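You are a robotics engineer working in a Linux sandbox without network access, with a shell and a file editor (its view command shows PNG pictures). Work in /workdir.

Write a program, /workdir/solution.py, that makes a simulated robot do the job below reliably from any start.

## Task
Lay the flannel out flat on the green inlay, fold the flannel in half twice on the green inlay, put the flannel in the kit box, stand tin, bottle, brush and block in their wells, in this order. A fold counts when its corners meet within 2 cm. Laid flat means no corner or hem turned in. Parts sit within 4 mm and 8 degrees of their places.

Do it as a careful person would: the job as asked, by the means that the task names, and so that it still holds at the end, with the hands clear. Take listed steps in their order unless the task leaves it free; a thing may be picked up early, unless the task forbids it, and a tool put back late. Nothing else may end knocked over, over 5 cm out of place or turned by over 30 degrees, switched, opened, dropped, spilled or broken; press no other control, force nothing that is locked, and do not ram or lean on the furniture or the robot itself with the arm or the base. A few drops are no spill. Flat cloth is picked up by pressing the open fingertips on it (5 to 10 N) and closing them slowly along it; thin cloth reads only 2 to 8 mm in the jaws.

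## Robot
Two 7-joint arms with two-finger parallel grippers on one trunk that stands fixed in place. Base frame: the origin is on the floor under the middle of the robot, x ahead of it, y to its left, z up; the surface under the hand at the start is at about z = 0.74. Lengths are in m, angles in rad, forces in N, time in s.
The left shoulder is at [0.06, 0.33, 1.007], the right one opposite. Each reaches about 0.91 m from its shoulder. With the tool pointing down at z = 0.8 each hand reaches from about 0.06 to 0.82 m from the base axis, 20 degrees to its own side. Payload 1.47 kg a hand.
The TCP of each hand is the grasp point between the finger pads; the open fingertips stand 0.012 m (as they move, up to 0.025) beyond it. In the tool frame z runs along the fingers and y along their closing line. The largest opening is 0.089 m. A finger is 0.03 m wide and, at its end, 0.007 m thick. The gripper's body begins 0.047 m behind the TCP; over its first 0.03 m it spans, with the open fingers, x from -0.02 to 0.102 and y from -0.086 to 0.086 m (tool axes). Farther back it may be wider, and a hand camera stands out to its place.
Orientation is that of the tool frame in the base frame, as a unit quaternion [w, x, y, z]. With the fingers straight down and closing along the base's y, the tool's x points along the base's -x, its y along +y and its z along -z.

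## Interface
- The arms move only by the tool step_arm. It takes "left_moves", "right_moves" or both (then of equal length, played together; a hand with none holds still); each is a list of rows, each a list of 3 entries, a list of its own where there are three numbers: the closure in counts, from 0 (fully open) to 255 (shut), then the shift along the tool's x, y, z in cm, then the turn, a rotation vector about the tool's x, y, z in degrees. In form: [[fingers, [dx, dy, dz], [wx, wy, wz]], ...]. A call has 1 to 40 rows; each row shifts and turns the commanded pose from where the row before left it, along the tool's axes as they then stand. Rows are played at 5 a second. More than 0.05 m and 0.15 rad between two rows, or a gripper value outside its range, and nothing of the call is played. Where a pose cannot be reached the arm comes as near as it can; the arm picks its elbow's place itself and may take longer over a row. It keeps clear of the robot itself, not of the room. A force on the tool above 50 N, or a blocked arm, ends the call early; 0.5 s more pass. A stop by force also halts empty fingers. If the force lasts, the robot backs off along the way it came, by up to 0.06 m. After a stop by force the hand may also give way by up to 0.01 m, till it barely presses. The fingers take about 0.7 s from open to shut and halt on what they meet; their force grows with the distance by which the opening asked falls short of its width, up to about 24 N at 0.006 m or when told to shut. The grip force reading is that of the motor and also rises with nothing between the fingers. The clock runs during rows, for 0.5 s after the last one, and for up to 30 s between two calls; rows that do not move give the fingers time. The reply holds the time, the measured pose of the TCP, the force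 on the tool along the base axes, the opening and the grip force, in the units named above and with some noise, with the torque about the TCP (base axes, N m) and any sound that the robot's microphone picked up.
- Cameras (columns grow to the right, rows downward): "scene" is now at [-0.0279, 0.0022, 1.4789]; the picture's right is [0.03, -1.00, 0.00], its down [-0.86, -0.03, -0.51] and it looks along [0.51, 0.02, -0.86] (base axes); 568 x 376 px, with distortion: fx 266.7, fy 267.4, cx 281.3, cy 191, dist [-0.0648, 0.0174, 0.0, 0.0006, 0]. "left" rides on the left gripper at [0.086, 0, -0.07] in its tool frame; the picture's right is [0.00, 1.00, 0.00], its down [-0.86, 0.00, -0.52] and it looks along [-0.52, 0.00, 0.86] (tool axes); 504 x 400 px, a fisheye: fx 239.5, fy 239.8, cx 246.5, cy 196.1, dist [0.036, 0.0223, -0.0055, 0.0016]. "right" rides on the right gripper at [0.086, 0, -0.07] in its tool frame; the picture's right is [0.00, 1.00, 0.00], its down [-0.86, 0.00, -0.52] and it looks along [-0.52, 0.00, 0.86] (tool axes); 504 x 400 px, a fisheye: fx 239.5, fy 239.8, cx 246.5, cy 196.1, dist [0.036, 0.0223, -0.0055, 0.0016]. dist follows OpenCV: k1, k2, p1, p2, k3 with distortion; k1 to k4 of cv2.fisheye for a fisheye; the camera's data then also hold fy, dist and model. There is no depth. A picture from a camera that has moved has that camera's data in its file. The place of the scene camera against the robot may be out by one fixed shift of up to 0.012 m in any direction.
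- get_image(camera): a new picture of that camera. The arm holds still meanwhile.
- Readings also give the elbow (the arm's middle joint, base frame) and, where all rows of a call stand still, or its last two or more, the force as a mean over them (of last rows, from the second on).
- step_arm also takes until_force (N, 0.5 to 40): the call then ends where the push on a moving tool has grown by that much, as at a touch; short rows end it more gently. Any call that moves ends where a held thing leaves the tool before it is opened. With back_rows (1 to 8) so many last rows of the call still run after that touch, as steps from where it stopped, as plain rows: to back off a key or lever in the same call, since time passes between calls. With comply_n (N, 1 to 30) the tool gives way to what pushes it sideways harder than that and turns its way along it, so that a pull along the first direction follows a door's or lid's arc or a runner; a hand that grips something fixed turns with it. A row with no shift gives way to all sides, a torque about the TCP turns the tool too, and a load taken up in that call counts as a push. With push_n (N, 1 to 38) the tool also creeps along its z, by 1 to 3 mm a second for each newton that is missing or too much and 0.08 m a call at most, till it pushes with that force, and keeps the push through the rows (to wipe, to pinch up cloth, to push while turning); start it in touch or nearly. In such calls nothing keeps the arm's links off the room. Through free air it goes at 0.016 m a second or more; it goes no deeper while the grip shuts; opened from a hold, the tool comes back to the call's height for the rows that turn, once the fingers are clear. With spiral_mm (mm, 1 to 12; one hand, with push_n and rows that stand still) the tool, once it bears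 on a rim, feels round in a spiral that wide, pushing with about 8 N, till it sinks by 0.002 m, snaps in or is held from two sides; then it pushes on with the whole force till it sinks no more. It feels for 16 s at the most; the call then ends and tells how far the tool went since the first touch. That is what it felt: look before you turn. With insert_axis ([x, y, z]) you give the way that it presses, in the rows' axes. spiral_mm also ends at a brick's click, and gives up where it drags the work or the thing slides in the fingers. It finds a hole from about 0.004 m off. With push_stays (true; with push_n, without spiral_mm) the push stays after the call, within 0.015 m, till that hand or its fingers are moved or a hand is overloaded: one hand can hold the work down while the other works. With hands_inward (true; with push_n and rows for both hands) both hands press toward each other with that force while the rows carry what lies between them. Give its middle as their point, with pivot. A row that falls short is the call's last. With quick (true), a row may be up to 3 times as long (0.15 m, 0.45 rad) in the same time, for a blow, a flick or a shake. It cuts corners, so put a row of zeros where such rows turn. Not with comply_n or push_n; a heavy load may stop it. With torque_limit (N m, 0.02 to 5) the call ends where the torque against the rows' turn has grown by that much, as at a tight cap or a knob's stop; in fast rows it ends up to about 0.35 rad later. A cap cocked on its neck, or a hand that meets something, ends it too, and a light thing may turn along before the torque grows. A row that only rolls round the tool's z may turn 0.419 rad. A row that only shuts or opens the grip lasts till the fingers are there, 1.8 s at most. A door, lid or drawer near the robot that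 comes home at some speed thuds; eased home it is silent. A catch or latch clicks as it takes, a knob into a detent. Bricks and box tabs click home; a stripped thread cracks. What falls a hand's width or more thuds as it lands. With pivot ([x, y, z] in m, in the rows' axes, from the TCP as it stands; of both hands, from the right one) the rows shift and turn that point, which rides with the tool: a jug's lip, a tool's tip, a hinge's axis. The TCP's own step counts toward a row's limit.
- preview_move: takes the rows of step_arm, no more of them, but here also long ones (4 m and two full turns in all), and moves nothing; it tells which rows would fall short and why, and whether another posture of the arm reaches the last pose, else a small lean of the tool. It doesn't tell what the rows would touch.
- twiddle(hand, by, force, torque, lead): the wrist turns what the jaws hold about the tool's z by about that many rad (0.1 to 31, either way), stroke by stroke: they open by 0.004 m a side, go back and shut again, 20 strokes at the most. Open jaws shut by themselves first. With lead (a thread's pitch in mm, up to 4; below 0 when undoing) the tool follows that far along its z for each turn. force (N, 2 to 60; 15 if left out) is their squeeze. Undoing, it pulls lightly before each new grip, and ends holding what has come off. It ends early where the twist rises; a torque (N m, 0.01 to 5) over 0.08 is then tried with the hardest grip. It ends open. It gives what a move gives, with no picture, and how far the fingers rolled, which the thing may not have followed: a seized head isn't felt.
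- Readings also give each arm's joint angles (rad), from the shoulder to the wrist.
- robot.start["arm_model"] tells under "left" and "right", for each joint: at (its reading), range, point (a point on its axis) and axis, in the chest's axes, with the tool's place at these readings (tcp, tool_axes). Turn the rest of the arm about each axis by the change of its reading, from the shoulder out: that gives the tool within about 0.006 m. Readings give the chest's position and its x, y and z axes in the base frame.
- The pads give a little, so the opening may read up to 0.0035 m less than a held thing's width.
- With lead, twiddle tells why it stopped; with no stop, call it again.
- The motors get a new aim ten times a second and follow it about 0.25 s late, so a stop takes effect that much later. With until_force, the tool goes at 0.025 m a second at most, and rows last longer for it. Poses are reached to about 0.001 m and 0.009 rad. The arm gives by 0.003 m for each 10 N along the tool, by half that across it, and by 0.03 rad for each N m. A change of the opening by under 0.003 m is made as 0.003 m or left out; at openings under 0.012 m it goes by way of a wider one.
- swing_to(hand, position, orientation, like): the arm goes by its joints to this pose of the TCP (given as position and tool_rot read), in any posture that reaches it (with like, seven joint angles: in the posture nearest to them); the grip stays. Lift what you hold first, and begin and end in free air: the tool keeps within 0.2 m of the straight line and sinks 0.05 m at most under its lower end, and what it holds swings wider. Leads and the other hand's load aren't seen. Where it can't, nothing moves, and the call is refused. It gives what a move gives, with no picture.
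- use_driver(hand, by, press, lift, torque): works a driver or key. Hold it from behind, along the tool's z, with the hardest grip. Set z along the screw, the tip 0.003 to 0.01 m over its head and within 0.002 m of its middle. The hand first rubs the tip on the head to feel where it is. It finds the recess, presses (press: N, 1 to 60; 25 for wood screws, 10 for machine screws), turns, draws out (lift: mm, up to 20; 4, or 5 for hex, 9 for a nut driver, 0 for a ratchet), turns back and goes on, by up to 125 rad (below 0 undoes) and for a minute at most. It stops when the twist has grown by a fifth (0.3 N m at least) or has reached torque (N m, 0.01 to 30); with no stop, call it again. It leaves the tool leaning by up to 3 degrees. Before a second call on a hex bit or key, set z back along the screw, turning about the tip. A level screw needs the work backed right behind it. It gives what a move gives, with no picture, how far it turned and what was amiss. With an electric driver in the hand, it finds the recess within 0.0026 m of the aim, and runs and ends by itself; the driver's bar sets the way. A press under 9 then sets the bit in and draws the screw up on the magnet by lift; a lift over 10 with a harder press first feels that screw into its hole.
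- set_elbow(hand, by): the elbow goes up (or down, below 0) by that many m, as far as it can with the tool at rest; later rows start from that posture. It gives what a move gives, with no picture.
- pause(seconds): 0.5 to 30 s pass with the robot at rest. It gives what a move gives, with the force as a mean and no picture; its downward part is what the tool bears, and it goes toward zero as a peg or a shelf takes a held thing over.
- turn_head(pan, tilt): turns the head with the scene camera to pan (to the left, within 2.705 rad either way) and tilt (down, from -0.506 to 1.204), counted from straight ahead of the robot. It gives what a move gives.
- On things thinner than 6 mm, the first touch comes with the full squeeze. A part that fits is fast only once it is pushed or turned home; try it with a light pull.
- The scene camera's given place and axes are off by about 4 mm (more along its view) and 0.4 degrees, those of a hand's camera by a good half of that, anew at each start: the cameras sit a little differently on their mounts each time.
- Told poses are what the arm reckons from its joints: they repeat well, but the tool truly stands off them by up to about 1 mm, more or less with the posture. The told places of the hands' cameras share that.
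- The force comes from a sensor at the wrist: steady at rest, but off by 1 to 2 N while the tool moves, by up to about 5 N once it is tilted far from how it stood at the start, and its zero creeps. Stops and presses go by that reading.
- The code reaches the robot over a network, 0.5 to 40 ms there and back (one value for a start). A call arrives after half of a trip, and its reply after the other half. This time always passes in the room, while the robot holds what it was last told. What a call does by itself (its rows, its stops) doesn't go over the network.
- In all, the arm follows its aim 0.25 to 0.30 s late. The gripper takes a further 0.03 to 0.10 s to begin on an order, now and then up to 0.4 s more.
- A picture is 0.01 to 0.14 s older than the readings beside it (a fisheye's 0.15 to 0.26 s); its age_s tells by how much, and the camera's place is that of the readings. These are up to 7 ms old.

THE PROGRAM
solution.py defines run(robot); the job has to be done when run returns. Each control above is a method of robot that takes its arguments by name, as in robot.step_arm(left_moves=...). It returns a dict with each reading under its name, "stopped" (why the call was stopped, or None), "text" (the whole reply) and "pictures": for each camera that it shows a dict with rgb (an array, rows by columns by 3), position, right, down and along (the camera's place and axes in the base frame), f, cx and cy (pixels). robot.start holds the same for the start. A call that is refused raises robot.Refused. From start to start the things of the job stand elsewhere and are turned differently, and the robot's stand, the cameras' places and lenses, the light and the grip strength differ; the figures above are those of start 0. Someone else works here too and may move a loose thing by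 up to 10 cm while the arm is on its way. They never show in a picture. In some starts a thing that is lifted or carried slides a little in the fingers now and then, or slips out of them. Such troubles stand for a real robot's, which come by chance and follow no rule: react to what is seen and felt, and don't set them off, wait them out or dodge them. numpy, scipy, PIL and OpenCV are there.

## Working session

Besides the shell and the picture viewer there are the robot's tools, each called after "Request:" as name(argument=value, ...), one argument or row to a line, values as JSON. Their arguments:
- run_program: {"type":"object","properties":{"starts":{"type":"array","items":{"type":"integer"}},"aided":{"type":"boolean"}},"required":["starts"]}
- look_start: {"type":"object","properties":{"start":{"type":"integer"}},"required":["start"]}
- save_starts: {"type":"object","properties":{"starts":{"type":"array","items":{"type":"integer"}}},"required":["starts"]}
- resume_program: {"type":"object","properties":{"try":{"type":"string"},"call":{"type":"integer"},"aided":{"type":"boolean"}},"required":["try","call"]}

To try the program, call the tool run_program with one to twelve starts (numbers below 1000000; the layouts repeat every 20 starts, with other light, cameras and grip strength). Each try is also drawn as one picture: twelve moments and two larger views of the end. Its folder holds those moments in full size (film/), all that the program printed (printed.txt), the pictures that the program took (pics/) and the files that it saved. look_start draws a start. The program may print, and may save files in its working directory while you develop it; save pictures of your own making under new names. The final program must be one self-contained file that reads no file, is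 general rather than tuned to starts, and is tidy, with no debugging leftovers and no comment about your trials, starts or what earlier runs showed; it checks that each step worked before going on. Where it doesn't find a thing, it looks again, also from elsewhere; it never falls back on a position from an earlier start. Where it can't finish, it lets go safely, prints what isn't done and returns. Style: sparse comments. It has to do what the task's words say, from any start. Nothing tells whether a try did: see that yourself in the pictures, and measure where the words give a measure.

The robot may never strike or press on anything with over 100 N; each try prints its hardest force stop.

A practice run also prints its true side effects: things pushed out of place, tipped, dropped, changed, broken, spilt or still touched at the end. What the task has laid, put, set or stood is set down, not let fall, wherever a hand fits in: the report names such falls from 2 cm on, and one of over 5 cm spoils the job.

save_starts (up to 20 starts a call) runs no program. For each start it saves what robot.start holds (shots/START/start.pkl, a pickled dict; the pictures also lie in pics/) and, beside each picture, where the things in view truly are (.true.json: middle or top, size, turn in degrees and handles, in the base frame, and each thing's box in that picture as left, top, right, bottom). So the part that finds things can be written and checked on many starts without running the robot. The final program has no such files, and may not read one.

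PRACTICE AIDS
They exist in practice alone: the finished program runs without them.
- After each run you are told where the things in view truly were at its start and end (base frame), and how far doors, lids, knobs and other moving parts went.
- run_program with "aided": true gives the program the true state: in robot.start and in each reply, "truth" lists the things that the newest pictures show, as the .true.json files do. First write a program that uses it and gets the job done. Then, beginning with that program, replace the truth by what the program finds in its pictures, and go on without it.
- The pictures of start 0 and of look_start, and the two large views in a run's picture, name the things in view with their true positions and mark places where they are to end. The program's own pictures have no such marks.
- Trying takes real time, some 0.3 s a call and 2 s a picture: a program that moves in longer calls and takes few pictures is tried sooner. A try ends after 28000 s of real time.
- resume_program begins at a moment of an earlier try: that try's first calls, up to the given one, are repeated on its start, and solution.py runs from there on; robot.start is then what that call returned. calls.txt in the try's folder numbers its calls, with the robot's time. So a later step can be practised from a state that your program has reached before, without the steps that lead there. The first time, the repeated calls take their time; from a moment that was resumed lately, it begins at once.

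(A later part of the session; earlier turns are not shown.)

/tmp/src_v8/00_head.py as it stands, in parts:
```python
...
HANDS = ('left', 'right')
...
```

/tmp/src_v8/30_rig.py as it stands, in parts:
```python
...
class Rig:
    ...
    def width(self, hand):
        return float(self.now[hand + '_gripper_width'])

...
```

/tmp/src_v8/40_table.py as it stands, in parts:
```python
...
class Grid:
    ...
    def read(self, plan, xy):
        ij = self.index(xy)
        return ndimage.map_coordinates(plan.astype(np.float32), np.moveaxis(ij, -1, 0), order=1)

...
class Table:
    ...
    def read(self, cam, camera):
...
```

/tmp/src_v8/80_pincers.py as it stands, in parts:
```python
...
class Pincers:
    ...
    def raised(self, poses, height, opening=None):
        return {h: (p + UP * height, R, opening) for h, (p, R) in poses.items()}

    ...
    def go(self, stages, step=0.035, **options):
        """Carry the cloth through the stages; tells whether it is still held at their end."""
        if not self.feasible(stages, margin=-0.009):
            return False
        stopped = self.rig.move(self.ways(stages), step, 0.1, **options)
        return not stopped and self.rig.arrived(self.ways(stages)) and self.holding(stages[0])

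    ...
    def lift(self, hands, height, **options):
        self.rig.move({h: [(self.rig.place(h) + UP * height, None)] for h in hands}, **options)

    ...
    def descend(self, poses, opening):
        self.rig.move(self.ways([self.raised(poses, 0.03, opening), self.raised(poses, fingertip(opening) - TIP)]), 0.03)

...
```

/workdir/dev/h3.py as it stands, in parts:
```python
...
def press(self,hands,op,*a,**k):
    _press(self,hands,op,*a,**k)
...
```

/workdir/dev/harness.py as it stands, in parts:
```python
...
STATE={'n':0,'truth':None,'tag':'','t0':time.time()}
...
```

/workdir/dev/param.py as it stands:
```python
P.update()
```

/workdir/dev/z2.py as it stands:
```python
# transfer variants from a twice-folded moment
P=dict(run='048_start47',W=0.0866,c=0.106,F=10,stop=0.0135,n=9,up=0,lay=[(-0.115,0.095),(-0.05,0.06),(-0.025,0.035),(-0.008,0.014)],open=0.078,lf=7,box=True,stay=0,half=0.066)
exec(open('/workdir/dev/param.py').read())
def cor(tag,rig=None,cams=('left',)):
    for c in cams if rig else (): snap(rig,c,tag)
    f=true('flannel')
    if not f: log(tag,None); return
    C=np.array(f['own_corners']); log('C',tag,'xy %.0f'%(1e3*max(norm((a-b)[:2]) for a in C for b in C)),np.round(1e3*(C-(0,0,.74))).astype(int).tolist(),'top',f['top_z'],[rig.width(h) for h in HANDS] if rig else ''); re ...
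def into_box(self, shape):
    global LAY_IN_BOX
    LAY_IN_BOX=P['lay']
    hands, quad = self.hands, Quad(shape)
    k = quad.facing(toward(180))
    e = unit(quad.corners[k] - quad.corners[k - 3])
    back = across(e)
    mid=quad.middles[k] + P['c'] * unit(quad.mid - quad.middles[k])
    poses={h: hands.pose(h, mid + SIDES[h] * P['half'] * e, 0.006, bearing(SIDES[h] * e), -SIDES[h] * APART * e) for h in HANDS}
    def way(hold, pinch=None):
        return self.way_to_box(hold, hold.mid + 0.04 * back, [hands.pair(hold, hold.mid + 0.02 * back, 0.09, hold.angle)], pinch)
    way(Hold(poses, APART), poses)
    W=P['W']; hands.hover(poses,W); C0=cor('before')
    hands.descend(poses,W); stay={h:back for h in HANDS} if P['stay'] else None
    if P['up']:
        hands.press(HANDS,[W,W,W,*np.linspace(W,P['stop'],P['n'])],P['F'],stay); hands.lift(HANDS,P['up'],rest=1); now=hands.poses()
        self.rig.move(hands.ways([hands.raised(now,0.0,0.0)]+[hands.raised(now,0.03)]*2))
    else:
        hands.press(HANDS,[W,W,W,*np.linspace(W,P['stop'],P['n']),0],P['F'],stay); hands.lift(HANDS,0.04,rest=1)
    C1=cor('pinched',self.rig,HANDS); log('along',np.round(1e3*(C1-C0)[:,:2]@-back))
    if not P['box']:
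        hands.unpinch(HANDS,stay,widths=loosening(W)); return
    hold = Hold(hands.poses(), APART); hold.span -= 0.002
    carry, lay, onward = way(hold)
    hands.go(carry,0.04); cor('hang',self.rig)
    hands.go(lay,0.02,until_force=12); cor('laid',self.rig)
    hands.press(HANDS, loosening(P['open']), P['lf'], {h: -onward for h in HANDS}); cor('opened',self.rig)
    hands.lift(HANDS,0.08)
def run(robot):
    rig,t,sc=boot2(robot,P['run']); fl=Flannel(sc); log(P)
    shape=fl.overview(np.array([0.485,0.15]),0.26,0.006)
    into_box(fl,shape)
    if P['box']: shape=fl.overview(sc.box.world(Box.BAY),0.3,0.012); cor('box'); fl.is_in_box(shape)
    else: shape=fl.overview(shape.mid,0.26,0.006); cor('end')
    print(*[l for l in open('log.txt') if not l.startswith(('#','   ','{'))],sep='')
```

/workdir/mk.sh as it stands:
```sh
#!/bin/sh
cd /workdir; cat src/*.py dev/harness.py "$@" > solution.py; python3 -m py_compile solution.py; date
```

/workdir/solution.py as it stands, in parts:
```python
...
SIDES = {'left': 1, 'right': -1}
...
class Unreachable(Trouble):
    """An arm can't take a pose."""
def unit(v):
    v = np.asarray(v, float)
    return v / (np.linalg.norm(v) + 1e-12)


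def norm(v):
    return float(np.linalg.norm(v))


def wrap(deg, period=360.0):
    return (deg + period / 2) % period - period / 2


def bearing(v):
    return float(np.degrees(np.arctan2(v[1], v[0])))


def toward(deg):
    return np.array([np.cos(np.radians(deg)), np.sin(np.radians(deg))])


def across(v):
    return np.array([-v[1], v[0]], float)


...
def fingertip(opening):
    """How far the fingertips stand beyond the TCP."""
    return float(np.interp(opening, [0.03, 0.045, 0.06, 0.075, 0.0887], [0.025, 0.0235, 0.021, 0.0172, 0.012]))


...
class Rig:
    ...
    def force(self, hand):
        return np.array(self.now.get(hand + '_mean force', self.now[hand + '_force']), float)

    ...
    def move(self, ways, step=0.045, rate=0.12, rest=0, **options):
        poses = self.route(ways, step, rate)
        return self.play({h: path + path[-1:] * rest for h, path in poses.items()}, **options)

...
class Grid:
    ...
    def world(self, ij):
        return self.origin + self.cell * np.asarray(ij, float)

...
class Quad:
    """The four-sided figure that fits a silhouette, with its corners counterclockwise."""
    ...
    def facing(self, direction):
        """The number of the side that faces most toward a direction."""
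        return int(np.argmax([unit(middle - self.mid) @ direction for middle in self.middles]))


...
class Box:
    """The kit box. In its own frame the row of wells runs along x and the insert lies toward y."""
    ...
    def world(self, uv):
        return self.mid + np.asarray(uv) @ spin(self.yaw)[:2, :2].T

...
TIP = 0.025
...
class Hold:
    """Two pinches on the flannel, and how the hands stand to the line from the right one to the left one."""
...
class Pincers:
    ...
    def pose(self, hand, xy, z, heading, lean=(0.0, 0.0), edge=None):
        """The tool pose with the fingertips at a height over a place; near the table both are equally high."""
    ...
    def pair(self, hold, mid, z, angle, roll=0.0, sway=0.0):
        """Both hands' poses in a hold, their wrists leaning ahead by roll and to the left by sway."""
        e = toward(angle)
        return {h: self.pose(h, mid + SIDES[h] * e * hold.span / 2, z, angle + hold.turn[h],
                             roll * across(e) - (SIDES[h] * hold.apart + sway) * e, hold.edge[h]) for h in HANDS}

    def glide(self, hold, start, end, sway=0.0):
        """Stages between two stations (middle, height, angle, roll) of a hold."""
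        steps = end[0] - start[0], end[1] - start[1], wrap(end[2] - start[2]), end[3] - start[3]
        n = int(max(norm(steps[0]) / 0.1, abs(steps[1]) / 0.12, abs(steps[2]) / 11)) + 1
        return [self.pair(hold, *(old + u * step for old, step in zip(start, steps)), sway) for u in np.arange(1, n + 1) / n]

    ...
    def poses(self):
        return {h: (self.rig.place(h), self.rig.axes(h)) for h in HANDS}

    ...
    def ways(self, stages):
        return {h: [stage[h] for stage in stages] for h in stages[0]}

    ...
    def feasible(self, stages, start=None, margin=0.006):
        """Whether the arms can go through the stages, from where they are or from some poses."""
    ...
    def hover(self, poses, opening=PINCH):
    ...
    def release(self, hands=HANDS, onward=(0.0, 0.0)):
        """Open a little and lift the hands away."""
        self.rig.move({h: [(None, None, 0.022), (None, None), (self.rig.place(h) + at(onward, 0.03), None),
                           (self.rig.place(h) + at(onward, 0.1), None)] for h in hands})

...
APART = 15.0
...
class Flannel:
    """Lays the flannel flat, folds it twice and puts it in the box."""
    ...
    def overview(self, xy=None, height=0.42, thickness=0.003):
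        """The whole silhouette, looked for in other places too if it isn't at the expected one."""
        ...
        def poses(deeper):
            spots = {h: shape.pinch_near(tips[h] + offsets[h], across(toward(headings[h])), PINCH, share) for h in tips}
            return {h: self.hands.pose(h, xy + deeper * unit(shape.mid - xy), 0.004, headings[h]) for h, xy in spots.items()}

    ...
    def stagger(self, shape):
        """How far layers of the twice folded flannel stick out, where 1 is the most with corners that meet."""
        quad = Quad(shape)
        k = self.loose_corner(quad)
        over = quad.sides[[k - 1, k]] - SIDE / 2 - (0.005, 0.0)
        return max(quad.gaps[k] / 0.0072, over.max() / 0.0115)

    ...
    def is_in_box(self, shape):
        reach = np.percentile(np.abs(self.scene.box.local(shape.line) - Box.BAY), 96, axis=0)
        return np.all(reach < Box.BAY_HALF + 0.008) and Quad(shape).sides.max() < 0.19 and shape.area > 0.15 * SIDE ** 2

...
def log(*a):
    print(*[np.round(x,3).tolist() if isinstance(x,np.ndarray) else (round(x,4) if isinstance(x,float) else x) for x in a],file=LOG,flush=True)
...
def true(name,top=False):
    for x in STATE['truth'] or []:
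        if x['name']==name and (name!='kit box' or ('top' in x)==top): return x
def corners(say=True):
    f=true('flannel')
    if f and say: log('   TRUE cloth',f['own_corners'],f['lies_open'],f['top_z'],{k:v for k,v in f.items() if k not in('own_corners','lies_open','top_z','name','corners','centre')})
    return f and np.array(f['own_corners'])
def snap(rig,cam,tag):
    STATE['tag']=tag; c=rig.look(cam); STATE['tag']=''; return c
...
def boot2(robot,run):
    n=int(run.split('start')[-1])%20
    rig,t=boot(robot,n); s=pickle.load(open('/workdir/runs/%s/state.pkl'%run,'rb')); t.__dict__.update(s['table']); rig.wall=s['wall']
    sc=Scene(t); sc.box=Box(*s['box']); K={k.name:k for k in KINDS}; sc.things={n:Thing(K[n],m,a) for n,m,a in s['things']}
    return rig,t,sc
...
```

View /tmp/a.png

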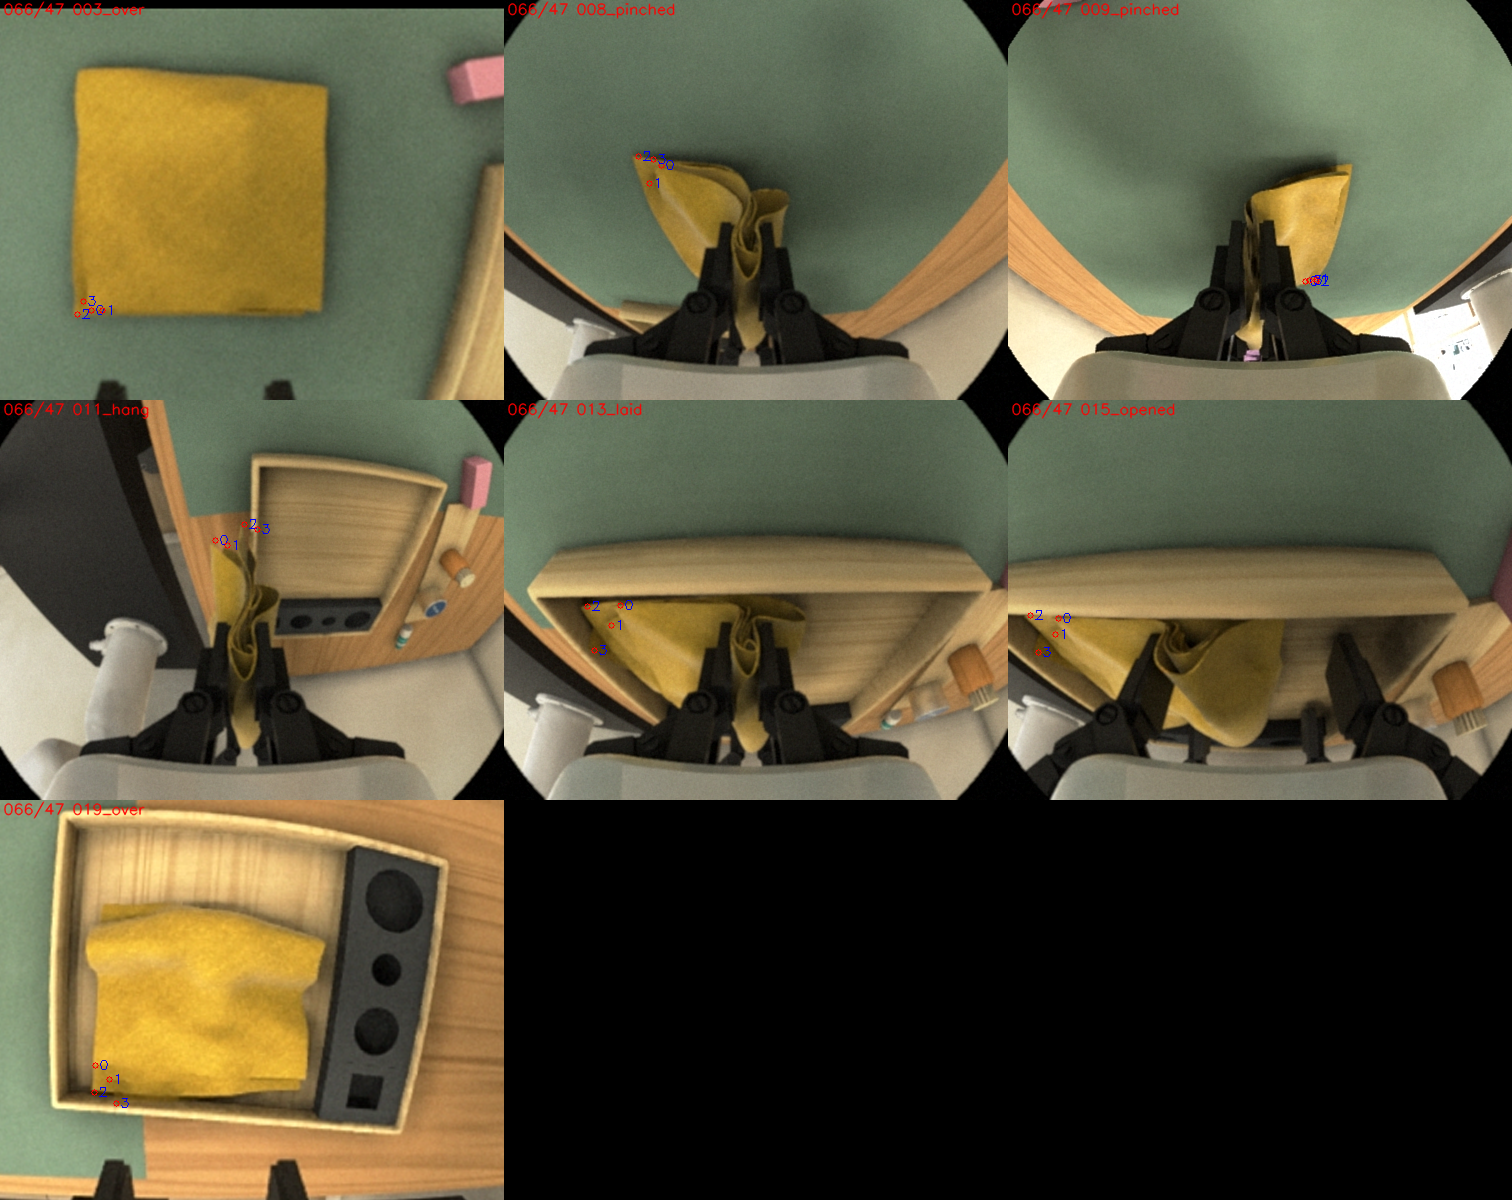

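```bash
cd /workdir; python - <<'EOF'
s=open('dev/z2.py').read()
s=s.replace("hands.go(lay,0.02,until_force=12); cor('laid',self.rig)","hands.go(lay[:-1],0.025); cor('over',self.rig); hands.go(lay[-1:],0.02,until_force=12); cor('laid',self.rig)")
s=s.replace("{h: -onward for h in HANDS}); cor('opened'","{h: -P['lstay']*onward for h in HANDS}); cor('opened'")
s=s.replace("stay=0,half","lstay=0,shut=0.0,stay=0,half")
s=s.replace("hands.raised(now,0.0,0.0)","hands.raised(now,0.0,P['shut'])")
s+="Pincers.holding=lambda s,hands=HANDS:all(s.rig.opening[h]<0.016 and s.rig.width(h)>0.0007 for h in hands)\n"
open('dev/z2.py','w').write(s)
EOF
echo "P.update(W=0.062,c=0.098,stop=0.024,n=6,up=0.008,lay=[(-0.115,0.095),(-0.05,0.062),(0.035,0.048),(0.026,0.014)],open=0.074)" > dev/param.py; ./mk.sh dev/h2.py dev/h3.py dev/z2.py
```

```text
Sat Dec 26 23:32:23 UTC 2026
```

Request:
resume_program(
  try="064_start47",
  call=126,
  aided=true,
)

```text
start 47: the program ran to its end; ended at 263 s after 22 calls; force stops 0; side effects: none; picture: runs/067_start47/film.png
truly, at the start (base frame, m): flannel middle [0.433, 0.14, 0.756], its own corners [[0.543, 0.164, 0.741], [0.435, 0.138, 0.741], [0.283, 0.102, 0.741], [0.439, 0.207, 0.741]], 25% lying open; green inlay top [0.47, 0.15, 0.74], turned -90.0 degrees; kit box top [0.402, -0.146, 0.746], turned 175.0 degrees; kit box middle [0.4, -0.179, 0.755], turned 175.0 degrees; polish tin middle [0.594, -0.255, 0.763], turned -42.0 degrees; cleaner bottle middle [0.598, -0.379, 0.751], turned -172.0 degrees; round brush middle [0.594, -0.171, 0.773], turned -83.0 degrees; buffing block middle [0.576, -0.051, 0.752], turned 109.0 degrees; small goods board middle [0.598, -0.207, 0.743], turned -83.0 degrees
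truly, at the end (base frame, m): flannel middle [0.402, -0.149, 0.752], its own corners [[0.344, -0.07, 0.759], [0.337, -0.077, 0.756], [0.323, -0.069, 0.753], [0.336, -0.066, 0.75]], 25% lying open; green inlay top [0.47, 0.15, 0.74], turned -90.0 degrees; kit box top [0.402, -0.146, 0.746], turned 175.0 degrees; kit box middle [0.4, -0.179, 0.755], turned 175.0 degrees; polish tin middle [0.594, -0.255, 0.763], turned -42.0 degrees; cleaner bottle middle [0.598, -0.379, 0.751], turned -172.0 degrees; round brush middle [0.594, -0.171, 0.773], turned -83.0 degrees; buffing block middle [0.576, -0.051, 0.752], turned 109.0 degrees; small goods board middle [0.598, -0.207, 0.743], turned -83.0 degrees; purple t-shirt middle [0.463, 0.73, 0.772], its own corners (two of the hem, then the upper outer ends) [[0.384, 0.725, 0.741], [0.456, 0.734, 0.741], [0.512, 0.631, 0.741], [0.408, 0.806, 0.741]], the middle of its top edge [0.547, 0.707, 0.745], 20% lying open
VIEW 3 area 0.27 sides [171, 149, 153, 163] diag [222, 227] blunt 5 stray 4 | open 0.25 d [8, 18, 10, 11, 12, 16] 
C before xy 18 [[407, 224, 11], [406, 217, 8], [403, 235, 8], [411, 231, 3]] top 0.767 
C pinched xy 19 [[446, 224, 6], [437, 213, 8], [427, 228, 5], [435, 227, 3]] top 0.804 [0.0076, 0.0053]
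along [39.0, 31.0, 24.0, 24.0]
C hang xy 22 [[273, -65, 115], [275, -76, 103], [286, -73, 78], [294, -65, 87]] top 0.942 [0.0076, 0.0053]
C over xy 28 [[399, -74, 11], [388, -83, 13], [371, -76, 13], [380, -71, 8]] top 0.821 [0.0076, 0.0048]
C laid xy 26 [[382, -67, 16], [372, -75, 17], [356, -68, 13], [368, -66, 10]] top 0.788 [0.0076, 0.0044]
C opened xy 23 [[346, -70, 22], [338, -77, 16], [323, -69, 13], [337, -66, 10]] top 0.773 [0.0748, 0.0752]
VIEW 22 area 0.26 sides [166, 141, 146, 172] diag [222, 217] blunt 4 stray 6 | open 0.25 d [10, 16, 14, 13, 22, 13] 
C box xy 21 [[344, -70, 19], [337, -77, 16], [323, -69, 13], [336, -66, 10]] top 0.774 
INBOX True [0.095, 0.086]
```

```bash
cd /workdir; python dev/pv.py '067_*' 4 0.8 pinched hang laid opened over
```

```text
(no output)
```

View /tmp/a.png

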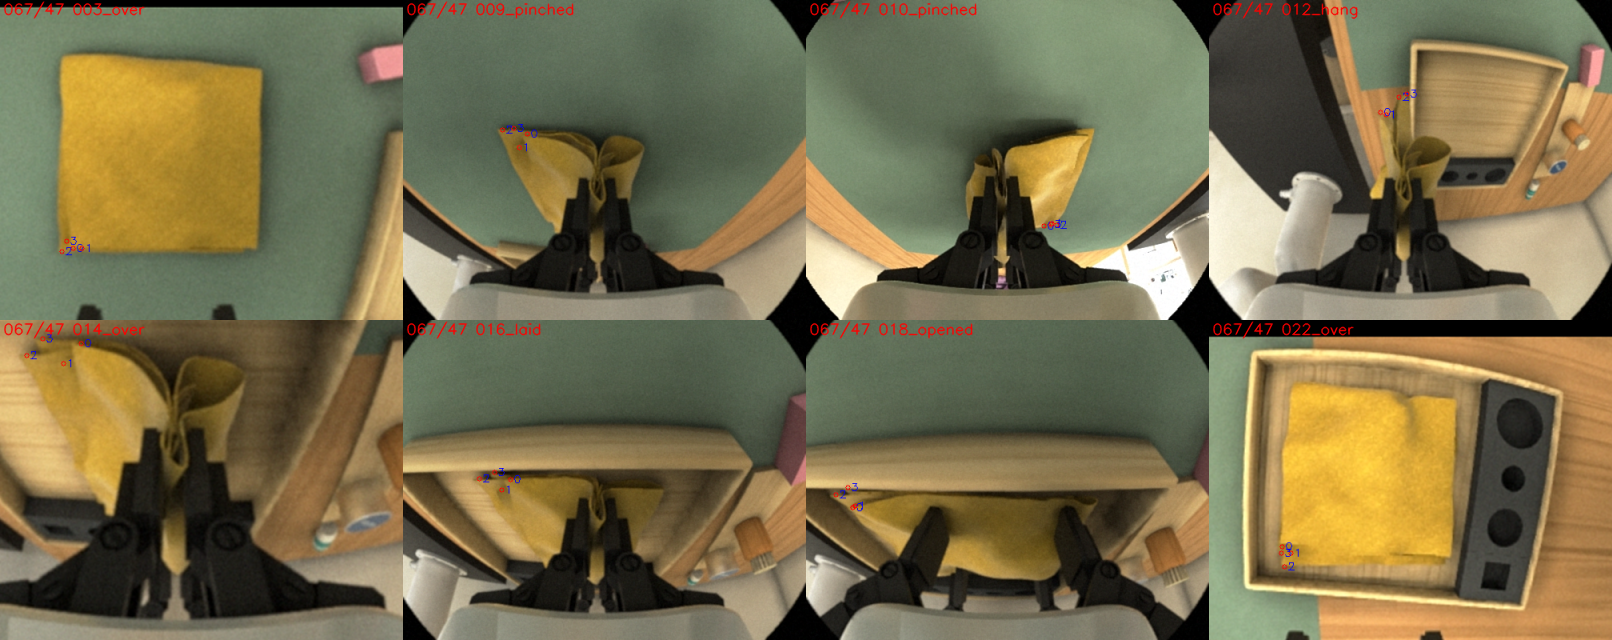

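```bash
cd /workdir; echo "P.update(W=0.062,c=0.098,stop=0.024,n=6,up=0.008,lay=[(-0.115,0.095),(-0.05,0.062),(0.06,0.048),(0.053,0.014)],open=0.08,lstay=-1)" > dev/param.py; ./mk.sh dev/h2.py dev/h3.py dev/z2.py
```

```text
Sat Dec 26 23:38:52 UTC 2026
```

Request:
resume_program(
  try="064_start47",
  call=126,
  aided=true,
)

```text
start 47: the program ran to its end; ended at 264 s after 22 calls; force stops 0; side effects: none; picture: runs/068_start47/film.png
truly, at the start (base frame, m): flannel middle [0.433, 0.14, 0.756], its own corners [[0.543, 0.164, 0.741], [0.435, 0.138, 0.741], [0.283, 0.102, 0.741], [0.439, 0.207, 0.741]], 25% lying open; green inlay top [0.47, 0.15, 0.74], turned -90.0 degrees; kit box top [0.402, -0.146, 0.746], turned 175.0 degrees; kit box middle [0.4, -0.179, 0.755], turned 175.0 degrees; polish tin middle [0.594, -0.255, 0.763], turned -42.0 degrees; cleaner bottle middle [0.598, -0.379, 0.751], turned -172.0 degrees; round brush middle [0.594, -0.171, 0.773], turned -83.0 degrees; buffing block middle [0.576, -0.051, 0.752], turned 109.0 degrees; small goods board middle [0.598, -0.207, 0.743], turned -83.0 degrees
truly, at the end (base frame, m): flannel middle [0.429, -0.147, 0.754], its own corners [[0.354, -0.065, 0.749], [0.382, -0.083, 0.75], [0.414, -0.055, 0.755], [0.411, -0.063, 0.749]], 24% lying open; green inlay top [0.47, 0.15, 0.74], turned -90.0 degrees; kit box top [0.402, -0.146, 0.746], turned 175.0 degrees; kit box middle [0.4, -0.179, 0.755], turned 175.0 degrees; polish tin middle [0.594, -0.255, 0.763], turned -42.0 degrees; cleaner bottle middle [0.598, -0.379, 0.751], turned -172.0 degrees; round brush middle [0.594, -0.171, 0.773], turned -83.0 degrees; buffing block middle [0.576, -0.051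, 0.752], turned 109.0 degrees; small goods board middle [0.598, -0.207, 0.743], turned -83.0 degrees; purple t-shirt middle [0.463, 0.73, 0.772], its own corners (two of the hem, then the upper outer ends) [[0.384, 0.725, 0.741], [0.456, 0.734, 0.741], [0.512, 0.631, 0.741], [0.408, 0.806, 0.741]], the middle of its top edge [0.547, 0.707, 0.745], 20% lying open
VIEW 3 area 0.27 sides [171, 150, 153, 162] diag [222, 227] blunt 5 stray 3 | open 0.25 d [8, 18, 10, 11, 12, 16] 
C before xy 18 [[407, 224, 11], [406, 217, 8], [403, 235, 8], [411, 231, 3]] top 0.767 
C pinched xy 20 [[449, 227, 6], [448, 218, 4], [437, 235, 3], [442, 231, 2]] top 0.805 [0.0044, 0.0044]
along [42.0, 42.0, 34.0, 31.0]
C hang xy 36 [[267, -62, 115], [280, -72, 108], [289, -55, 95], [303, -63, 92]] top 0.943 [0.0044, 0.0044]
C over xy 21 [[426, -70, 10], [425, -80, 9], [416, -61, 8], [417, -67, 7]] top 0.82 [0.0044, 0.0044]
C laid xy 23 [[403, -68, 14], [424, -78, 15], [417, -58, 13], [415, -64, 7]] top 0.788 [0.0044, 0.0044]
C opened xy 63 [[356, -66, 10], [383, -84, 7], [418, -56, 14], [414, -63, 10]] top 0.776 [0.0788, 0.08]
VIEW 22 area 0.25 sides [161, 162, 140, 159] diag [219, 219] blunt 12 stray 18 | open 0.24 d [33, 43, 10, 57, 61, 35] 
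C box xy 61 [[354, -65, 9], [382, -83, 10], [414, -55, 15], [411, -63, 9]] top 0.774 
INBOX True [0.108, 0.103]
```

```bash
cd /workdir; python dev/pv.py '068_*' 4 0.8 laid opened over
```

```text
(no output)
```

View /tmp/a.png

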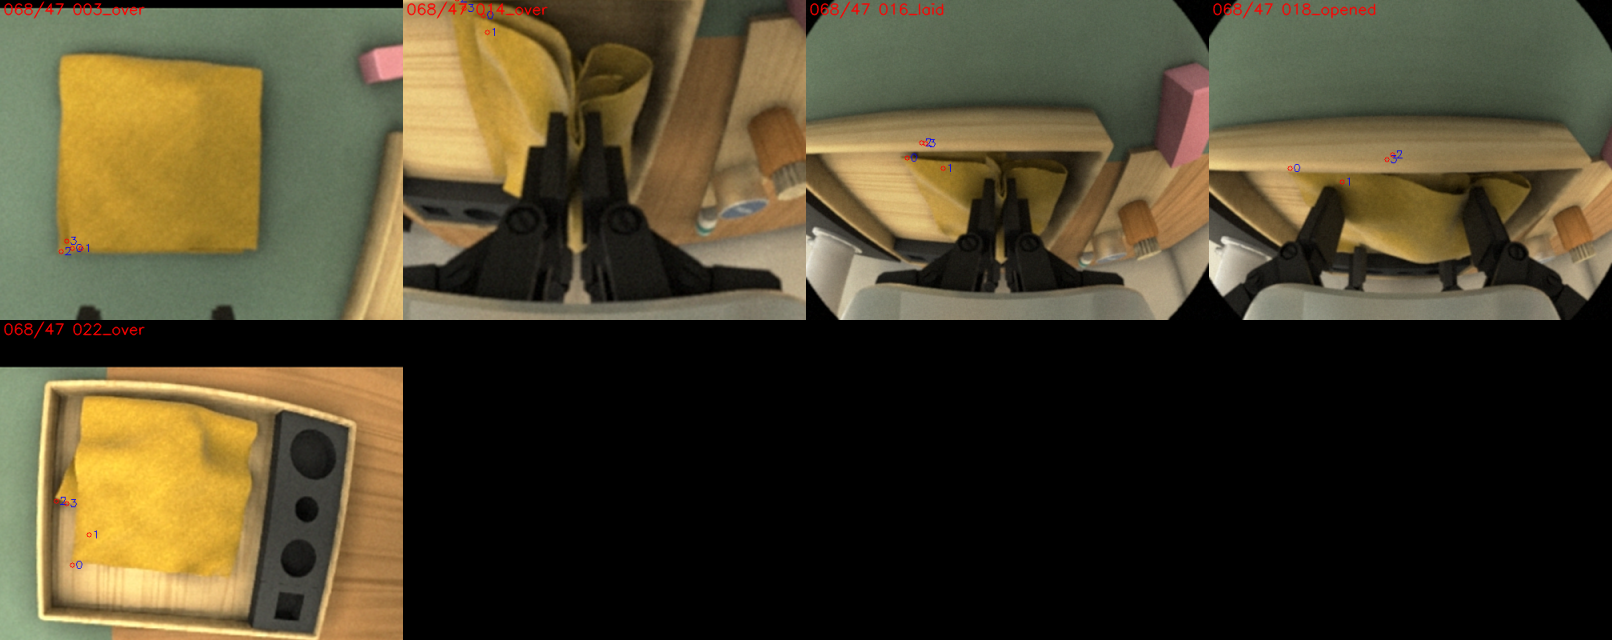

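```bash
cd /workdir; grep -n "^LAY_IN_BOX" runs/053_start60/solution.py; cat > dev/z3.py <<'EOF'
# transfer by the standing spine
P=dict(run='048_start47',W=0.06,roll=25,u0=0.139,u1=0.118,half=0.064,box=True,lay=[(-0.14,0.135),(-0.085,0.1),(-0.03,0.066),(0.02,0.038),(0.045,0.015)],jog=False,aside=0.006)
exec(open('/workdir/dev/param.py').read())
def cor(tag,rig=None,cams=('left',)):
    for c in cams if rig else (): snap(rig,c,tag)
    f=true('flannel')
    if not f: log(tag,None); return
    C=np.array(f['own_corners']); log('C',tag,'xy %.0f'%(1e3*max(norm((a-b)[:2]) for a in C for b in C)),np.round(1e3*(C-(0,0,.74))).astype(int).tolist(),'top',f['top_z'],[rig.width(h) for h in HANDS] if rig else ''); return C
def way_to_box(self, hold, start, before=(), pinch=None):
    hands, box = self.hands, self.scene.box
    bay, angles = box.world(Box.BAY), wrap(box.yaw - 85, 90) + 85 + np.array([0, 5, -5, 10, -10])
    margins = [0.006] if pinch else [0.002, -0.006]
    for margin, angle, height, sway, roll in itertools.product(margins, angles, (0.18, 0.22), (0, 10, 18), (20, 10, 0, 30)):
        onward = toward(angle - 90); mid=bay-P['aside']*toward(angle)
        lifted, over = (start, height, hold.angle, roll), (mid + P['lay'][0][0] * onward, height, angle, roll)
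        try:
            carry = [*before, hands.pair(hold, *lifted), *hands.glide(hold, lifted, over, sway)]
            lay = [hands.pair(hold, mid + u * onward, z, angle, roll, sway) for u, z in P['lay']]
        except Unreachable:
            continue
        if hands.feasible([*carry, *lay], pinch, margin):
            log('way',margin,angle,height,sway,roll); return carry, lay, onward
    raise Unreachable('the box is out of reach')
def into_box(self, shape):
    hands, quad = self.hands, Quad(shape)
    k = quad.facing(toward(180))
    e = unit(quad.corners[k] - quad.corners[k - 3]); back = across(e); on=unit(quad.mid - quad.middles[k]); r=np.radians(P['roll'])
    def stage(w):
        u=P['u1']+(P['u0']-P['u1'])*w/P['W']; z=0.002+(w/2+0.007)*np.sin(r)-(TIP-fingertip(w))*np.cos(r)
        return {h:(*hands.pose(h, quad.middles[k]+u*on+SIDES[h]*P['half']*e, max(z,0.005), bearing(SIDES[h]*e), P['roll']*back-SIDES[h]*APART*e),w) for h in HANDS}
    stages=[stage(w) for w in np.linspace(P['W'],0.0135,6)]+[stage(0.0)]
    first={h:v[:2] for h,v in stages[0].items()}
    hands.hover(first,P['W']); C0=cor('before')
    self.rig.move(hands.ways([hands.raised(first,0.03),first]),0.03); cor('astride',self.rig,HANDS)
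    self.rig.move(hands.ways(stages),0.03,rest=1); cor('shut',self.rig,HANDS); log([self.rig.force(h).tolist() for h in HANDS])
    hold = Hold(hands.poses(), APART); hold.span -= 0.002
    carry, lay, onward = way_to_box(self,hold, hold.mid + 0.06 * back, [hands.pair(hold, hold.mid + 0.025 * back, 0.08, hold.angle,P['roll']/2)])
    hands.go(carry,0.04); cor('hang',self.rig)
    hands.go(lay[:-1],0.028); hands.go(lay[-1:],0.02,until_force=12); cor('laid',self.rig)
    hands.release(HANDS,0.008*onward)
def run(robot):
    rig,t,sc=boot2(robot,P['run']); fl=Flannel(sc); log(P)
    shape=fl.overview(np.array([0.485,0.15]),0.26,0.006)
    into_box(fl,shape)
    shape=fl.overview(sc.box.world(Box.BAY),0.26,0.012); cor('box'); fl.is_in_box(shape); log('stagger',fl.stagger(shape))
    print(*[l for l in open('log.txt') if not l.startswith(('#','   ','{'))],sep='')
EOF
echo "P.update()" > dev/param.py; ./mk.sh dev/h2.py dev/h3.py dev/z3.py
```

```text
1734:LAY_IN_BOX = [(-0.13, 0.14), (-0.05, 0.11), (0.0, 0.07), (0.038, 0.035), (0.065, 0.016)]
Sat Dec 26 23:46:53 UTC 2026
```

Request:
resume_program(
  try="064_start47",
  call=126,
  aided=true,
)

```text
start 47: the program ran to its end; ended at 251 s after 19 calls; force stops 0; side effects: none; picture: runs/069_start47/film.png
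truly, at the start (base frame, m): flannel middle [0.433, 0.14, 0.756], its own corners [[0.543, 0.164, 0.741], [0.435, 0.138, 0.741], [0.283, 0.102, 0.741], [0.439, 0.207, 0.741]], 25% lying open; green inlay top [0.47, 0.15, 0.74], turned -90.0 degrees; kit box top [0.402, -0.146, 0.746], turned 175.0 degrees; kit box middle [0.4, -0.179, 0.755], turned 175.0 degrees; polish tin middle [0.594, -0.255, 0.763], turned -42.0 degrees; cleaner bottle middle [0.598, -0.379, 0.751], turned -172.0 degrees; round brush middle [0.594, -0.171, 0.773], turned -83.0 degrees; buffing block middle [0.576, -0.051, 0.752], turned 109.0 degrees; small goods board middle [0.598, -0.207, 0.743], turned -83.0 degrees
truly, at the end (base frame, m): flannel middle [0.383, -0.16, 0.755], its own corners [[0.325, -0.086, 0.751], [0.306, -0.108, 0.751], [0.332, -0.101, 0.747], [0.383, -0.136, 0.747]], 25% lying open; green inlay top [0.47, 0.15, 0.74], turned -90.0 degrees; kit box top [0.402, -0.146, 0.746], turned 175.0 degrees; kit box middle [0.4, -0.179, 0.755], turned 175.0 degrees; polish tin middle [0.594, -0.255, 0.763], turned -42.0 degrees; cleaner bottle middle [0.598, -0.379, 0.751], turned -172.0 degrees; round brush middle [0.594, -0.171, 0.773], turned -83.0 degrees; buffing block middle [0.576, -0.051, 0.752], turned 109.0 degrees; small goods board middle [0.598, -0.207, 0.743], turned -83.0 degrees; purple t-shirt middle [0.463, 0.73, 0.772], its own corners (two of the hem, then the upper outer ends) [[0.384, 0.725, 0.741], [0.456, 0.734, 0.741], [0.512, 0.631, 0.741], [0.408, 0.806, 0.741]], the middle of its top edge [0.547, 0.707, 0.745], 20% lying open
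VIEW 3 area 0.26 sides [171, 149, 152, 162] diag [222, 226] blunt 5 stray 4 | open 0.25 d [8, 18, 10, 11, 12, 16] 
C before xy 18 [[407, 224, 11], [406, 217, 8], [403, 235, 8], [411, 231, 3]] top 0.767 
C astride xy 18 [[407, 224, 11], [406, 217, 8], [403, 235, 8], [411, 231, 3]] top 0.767 [0.0596, 0.0605]
C shut xy 18 [[393, 214, 10], [393, 208, 8], [388, 225, 8], [397, 223, 3]] top 0.77 [0.0021, 0.0048]
[[0.2, 0.0, 0.4], [-0.2, -0.3, 0.2]]
way 0.002 85.4979 0.18 0 20
C hang xy 98 [[227, -80, 63], [261, -117, 35], [317, -118, 11], [292, -86, 28]] top 0.943 [0.0021, 0.0048]
C laid xy 82 [[325, -86, 9], [306, -108, 11], [332, -101, 7], [383, -136, 7]] top 0.778 [0.0021, 0.0048]
VIEW 19 area 0.27 sides [149, 167, 181, 161] diag [250, 213] blunt 20 stray 13 | open 0.25 d [29, 27, 62, 77, 17, 82] 
C box xy 82 [[325, -86, 11], [306, -108, 11], [332, -101, 7], [383, -136, 7]] top 0.775 
INBOX True [0.106, 0.1]
stagger 1.1059
```

```bash
cd /workdir; python dev/pv.py '069_*' 4 0.8 astride shut hang laid over
```

```text
(no output)
```

View /tmp/a.png

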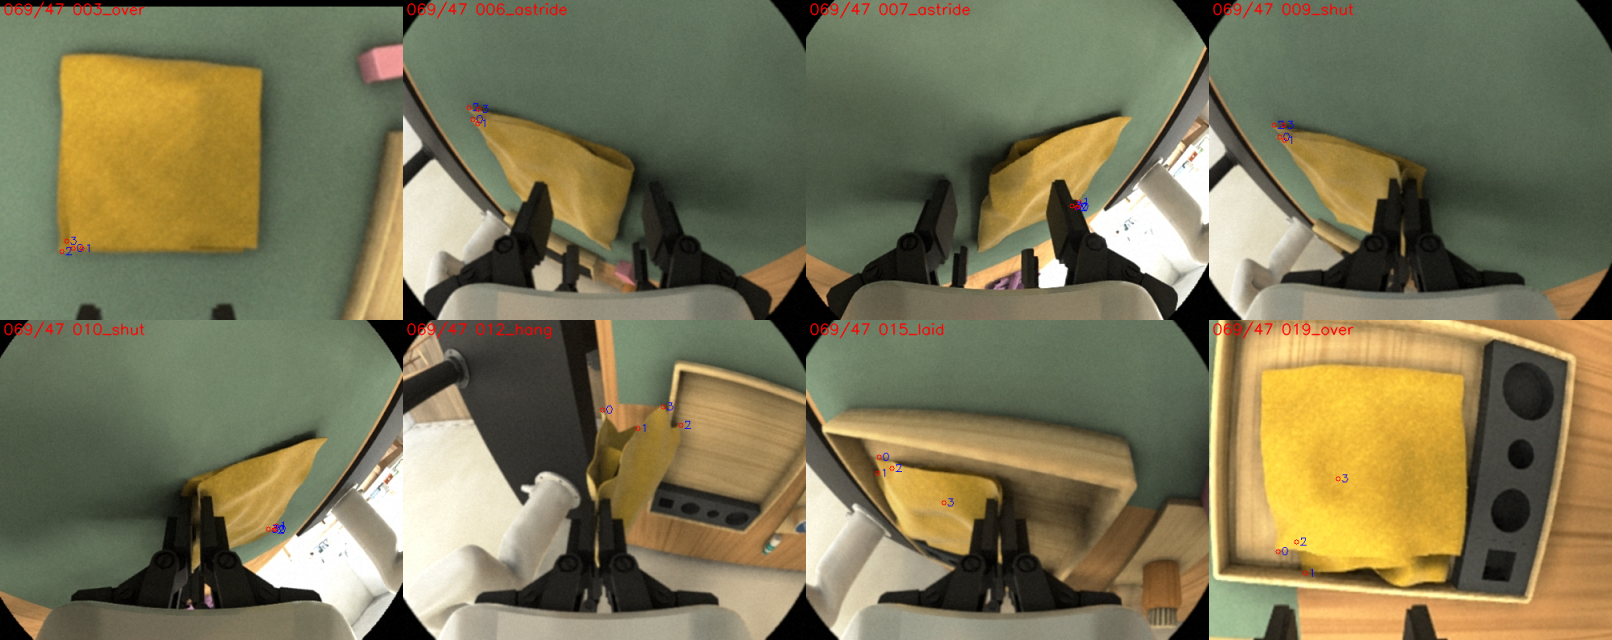

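```bash
cd /workdir; python dev/pv.py '064_*,063_*' 4 0.8 pinched hang down laid; grep -v "^#" runs/063_start47/log.txt | cut -c1-260 | grep -v SHORT; grep "^#" runs/064_start47/log.txt | tail -12 | cut -c1-200
```

```text
# 12 step_arm  t=211.6 (43)   l [0.2801, 0.2075, 0.911] F[0.0, -0.4, -0.1] w0.004/2.2 r [0.2803, 0.093, 0.912] F[-0.4, 0.2, -0.4] w0.0032/21.0
# 13 get_image left t=None (2)  
# 14 step_arm  t=215.3 (45)   l [0.5336, 0.2069, 0.7718] F[0.0, -1.0, 0.4] w0.0044/3.0 r [0.5326, 0.0909, 0.7718] F[-0.5, 0.1, 0.3] w0.0032/20.3
# 15 get_image left t=None (2)  
# 16 step_arm  t=217.1 (14)   l [0.5532, 0.2067, 0.8721] F[-0.2, 0.0, 0.0] w0.0225/0.1 r [0.5527, 0.0903, 0.8708] F[-0.6, -0.8, -0.3] w0.0225/0.1
# 17 get_image left t=None (2)  
# 18 step_arm  t=218.7 (3)   l [0.5255, 0.2082, 0.8316] F[0.1, 0.3, 0.1] w0.0/17.2 r [0.5257, 0.0919, 0.8333] F[0.1, -0.6, 0.1] w0.0/16.6
# 19 step_arm  t=221.0 (14)   l [0.5555, 0.2082, 0.7753] F[-0.1, 0.1, 0.0] w0.0/17.0 r [0.5559, 0.0921, 0.774] F[-0.4, -0.7, -0.5] w0.0/16.2
# 20 step_arm  t=222.1 (7)   l [0.555, 0.2085, 0.8453] F[-0.3, 0.1, 0.0] w0.0/16.4 r [0.5555, 0.0929, 0.8449] F[0.2, -0.6, 0.1] w0.0/16.6
# 21 step_arm  t=224.0 (4)   r [0.4012, -0.2397, 0.9917] F[-0.2, -1.1, 0.2] w0.0403/0.0
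# 22 step_arm  t=226.3 (5)   l [0.3925, 0.1518, 0.9158] F[0.1, 0.0, -0.2] w0.0403/0.1
# 23 get_image left t=None (2)  
```

View /tmp/a.png

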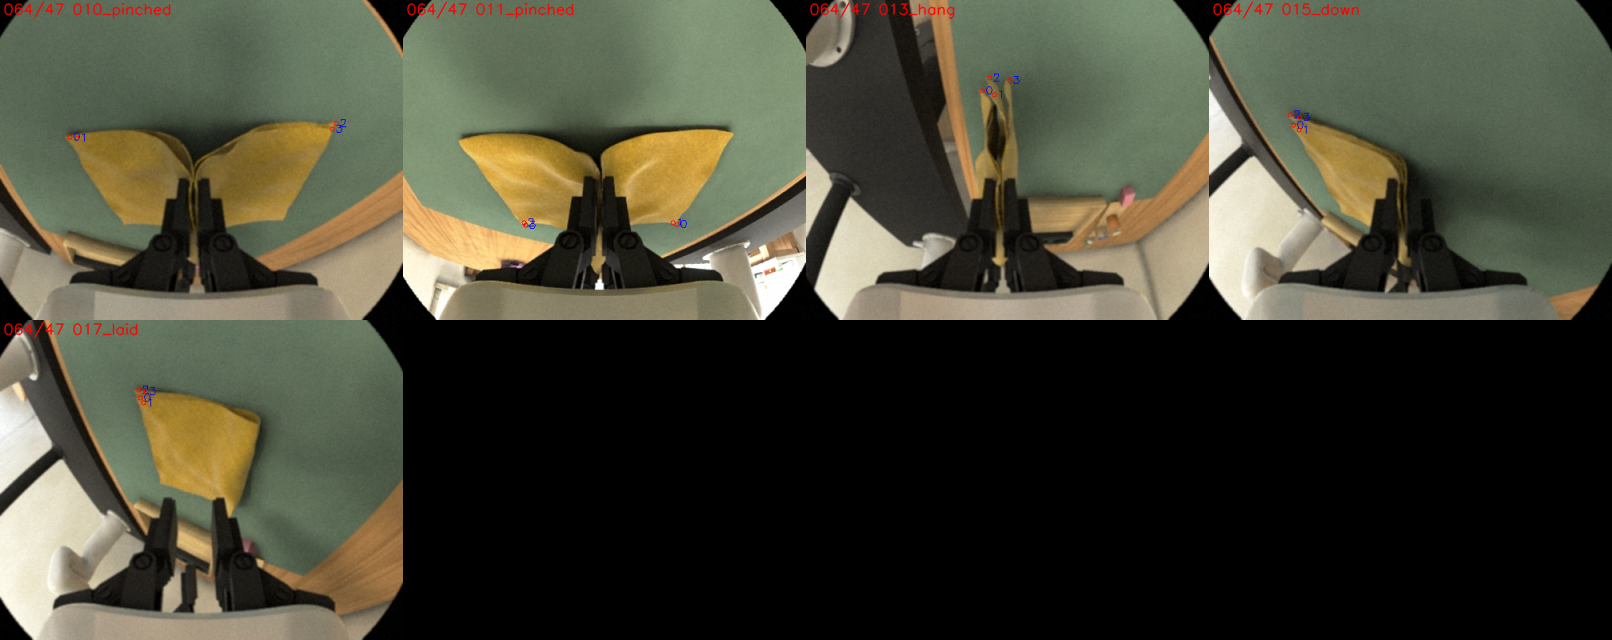

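```bash
cd /workdir; python - <<'EOF'
s=open('dev/z2.py').read()
s=s.replace("    hands.lift(HANDS,0.08)\n","""    hands.lift(HANDS,0.08); STATE['on']=onward
def fence(self,shape,on):
    hands,quad,box=self.hands,Quad(shape),self.scene.box
    left=across(on); corner=quad.corners[np.argmax(quad.outward@(left-on))]
    near=shape.line[np.abs((shape.line-corner)@left+0.02)<0.02]
    u=max((near@on).min()-0.003,box.world(Box.BAY)@on-0.083); w0,w1=P['fence']
    spot=(u+w0/2)*on+(corner@left-0.015)*left
    poses={'left':hands.pose('left',spot,0.013,bearing(left),P['froll']*on)}
    log('fence',spot,corner,hands.hover(poses,w0))
    hands.descend(poses,w0); cor('fence0',self.rig)
    hands.press(['left'],[w0,w0,*np.linspace(w0,w1,8),w1],P['fF'],{'left':-on}); cor('fence1',self.rig)
    hands.lift(['left'],0.06)
""")
s=s.replace("    else: shape=fl.overview(shape.mid","""    if P['box'] and P['fence']:
        fence(fl,shape,STATE['on']); shape=fl.overview(sc.box.world(Box.BAY),0.3,0.012); cor('fenced')
    elif not P['box']: shape=fl.overview(shape.mid""")
s=s.replace("lstay=0,","fence=None,froll=-4,fF=4,lstay=0,")
s=s.replace("cor('hang',self.rig)","").replace("cor('over',self.rig); ","").replace("; cor('opened',self.rig)","")
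open('dev/z2.py','w').write(s)
EOF
grep -n "def across" -A3 src/00_head.py; grep -n "def aim" -A8 src/00_head.py src/20_kin.py | head -40
echo "P.update(W=0.062,c=0.108,stop=0.024,n=6,up=0.008,lay=[(-0.115,0.095),(-0.05,0.062),(-0.012,0.041),(0.012,0.028),(0.014,0.014)],open=0.066,lstay=1,fence=(0.053,0.032))" > dev/param.py; ./mk.sh dev/h2.py dev/h3.py dev/z2.py
```

```text
43:def across(v):
44-    return np.array([-v[1], v[0]], float)
45-
46-
src/00_head.py:67:def aim(heading, lean=(0.0, 0.0)):
src/00_head.py-68-    """Tool axes with the camera side toward a heading and the fingers leaning off the plumb line (degrees)."""
src/00_head.py-69-    tilt = turn(np.radians([lean[1], -lean[0], 0.0]))
src/00_head.py-70-    return tilt @ spin(heading) @ np.diag([1.0, -1.0, -1.0])
src/00_head.py-71-
src/00_head.py-72-
src/00_head.py:73:def aim_of(R):
src/00_head.py-74-    z = R[:, 2]
src/00_head.py-75-    lean = unit(z[:2]) * np.degrees(np.arctan2(norm(z[:2]), -z[2]))
src/00_head.py-76-    return bearing(turn(np.radians([-lean[1], lean[0], 0.0])) @ R[:, 0]), lean
src/00_head.py-77-
src/00_head.py-78-
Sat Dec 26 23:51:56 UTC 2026
```

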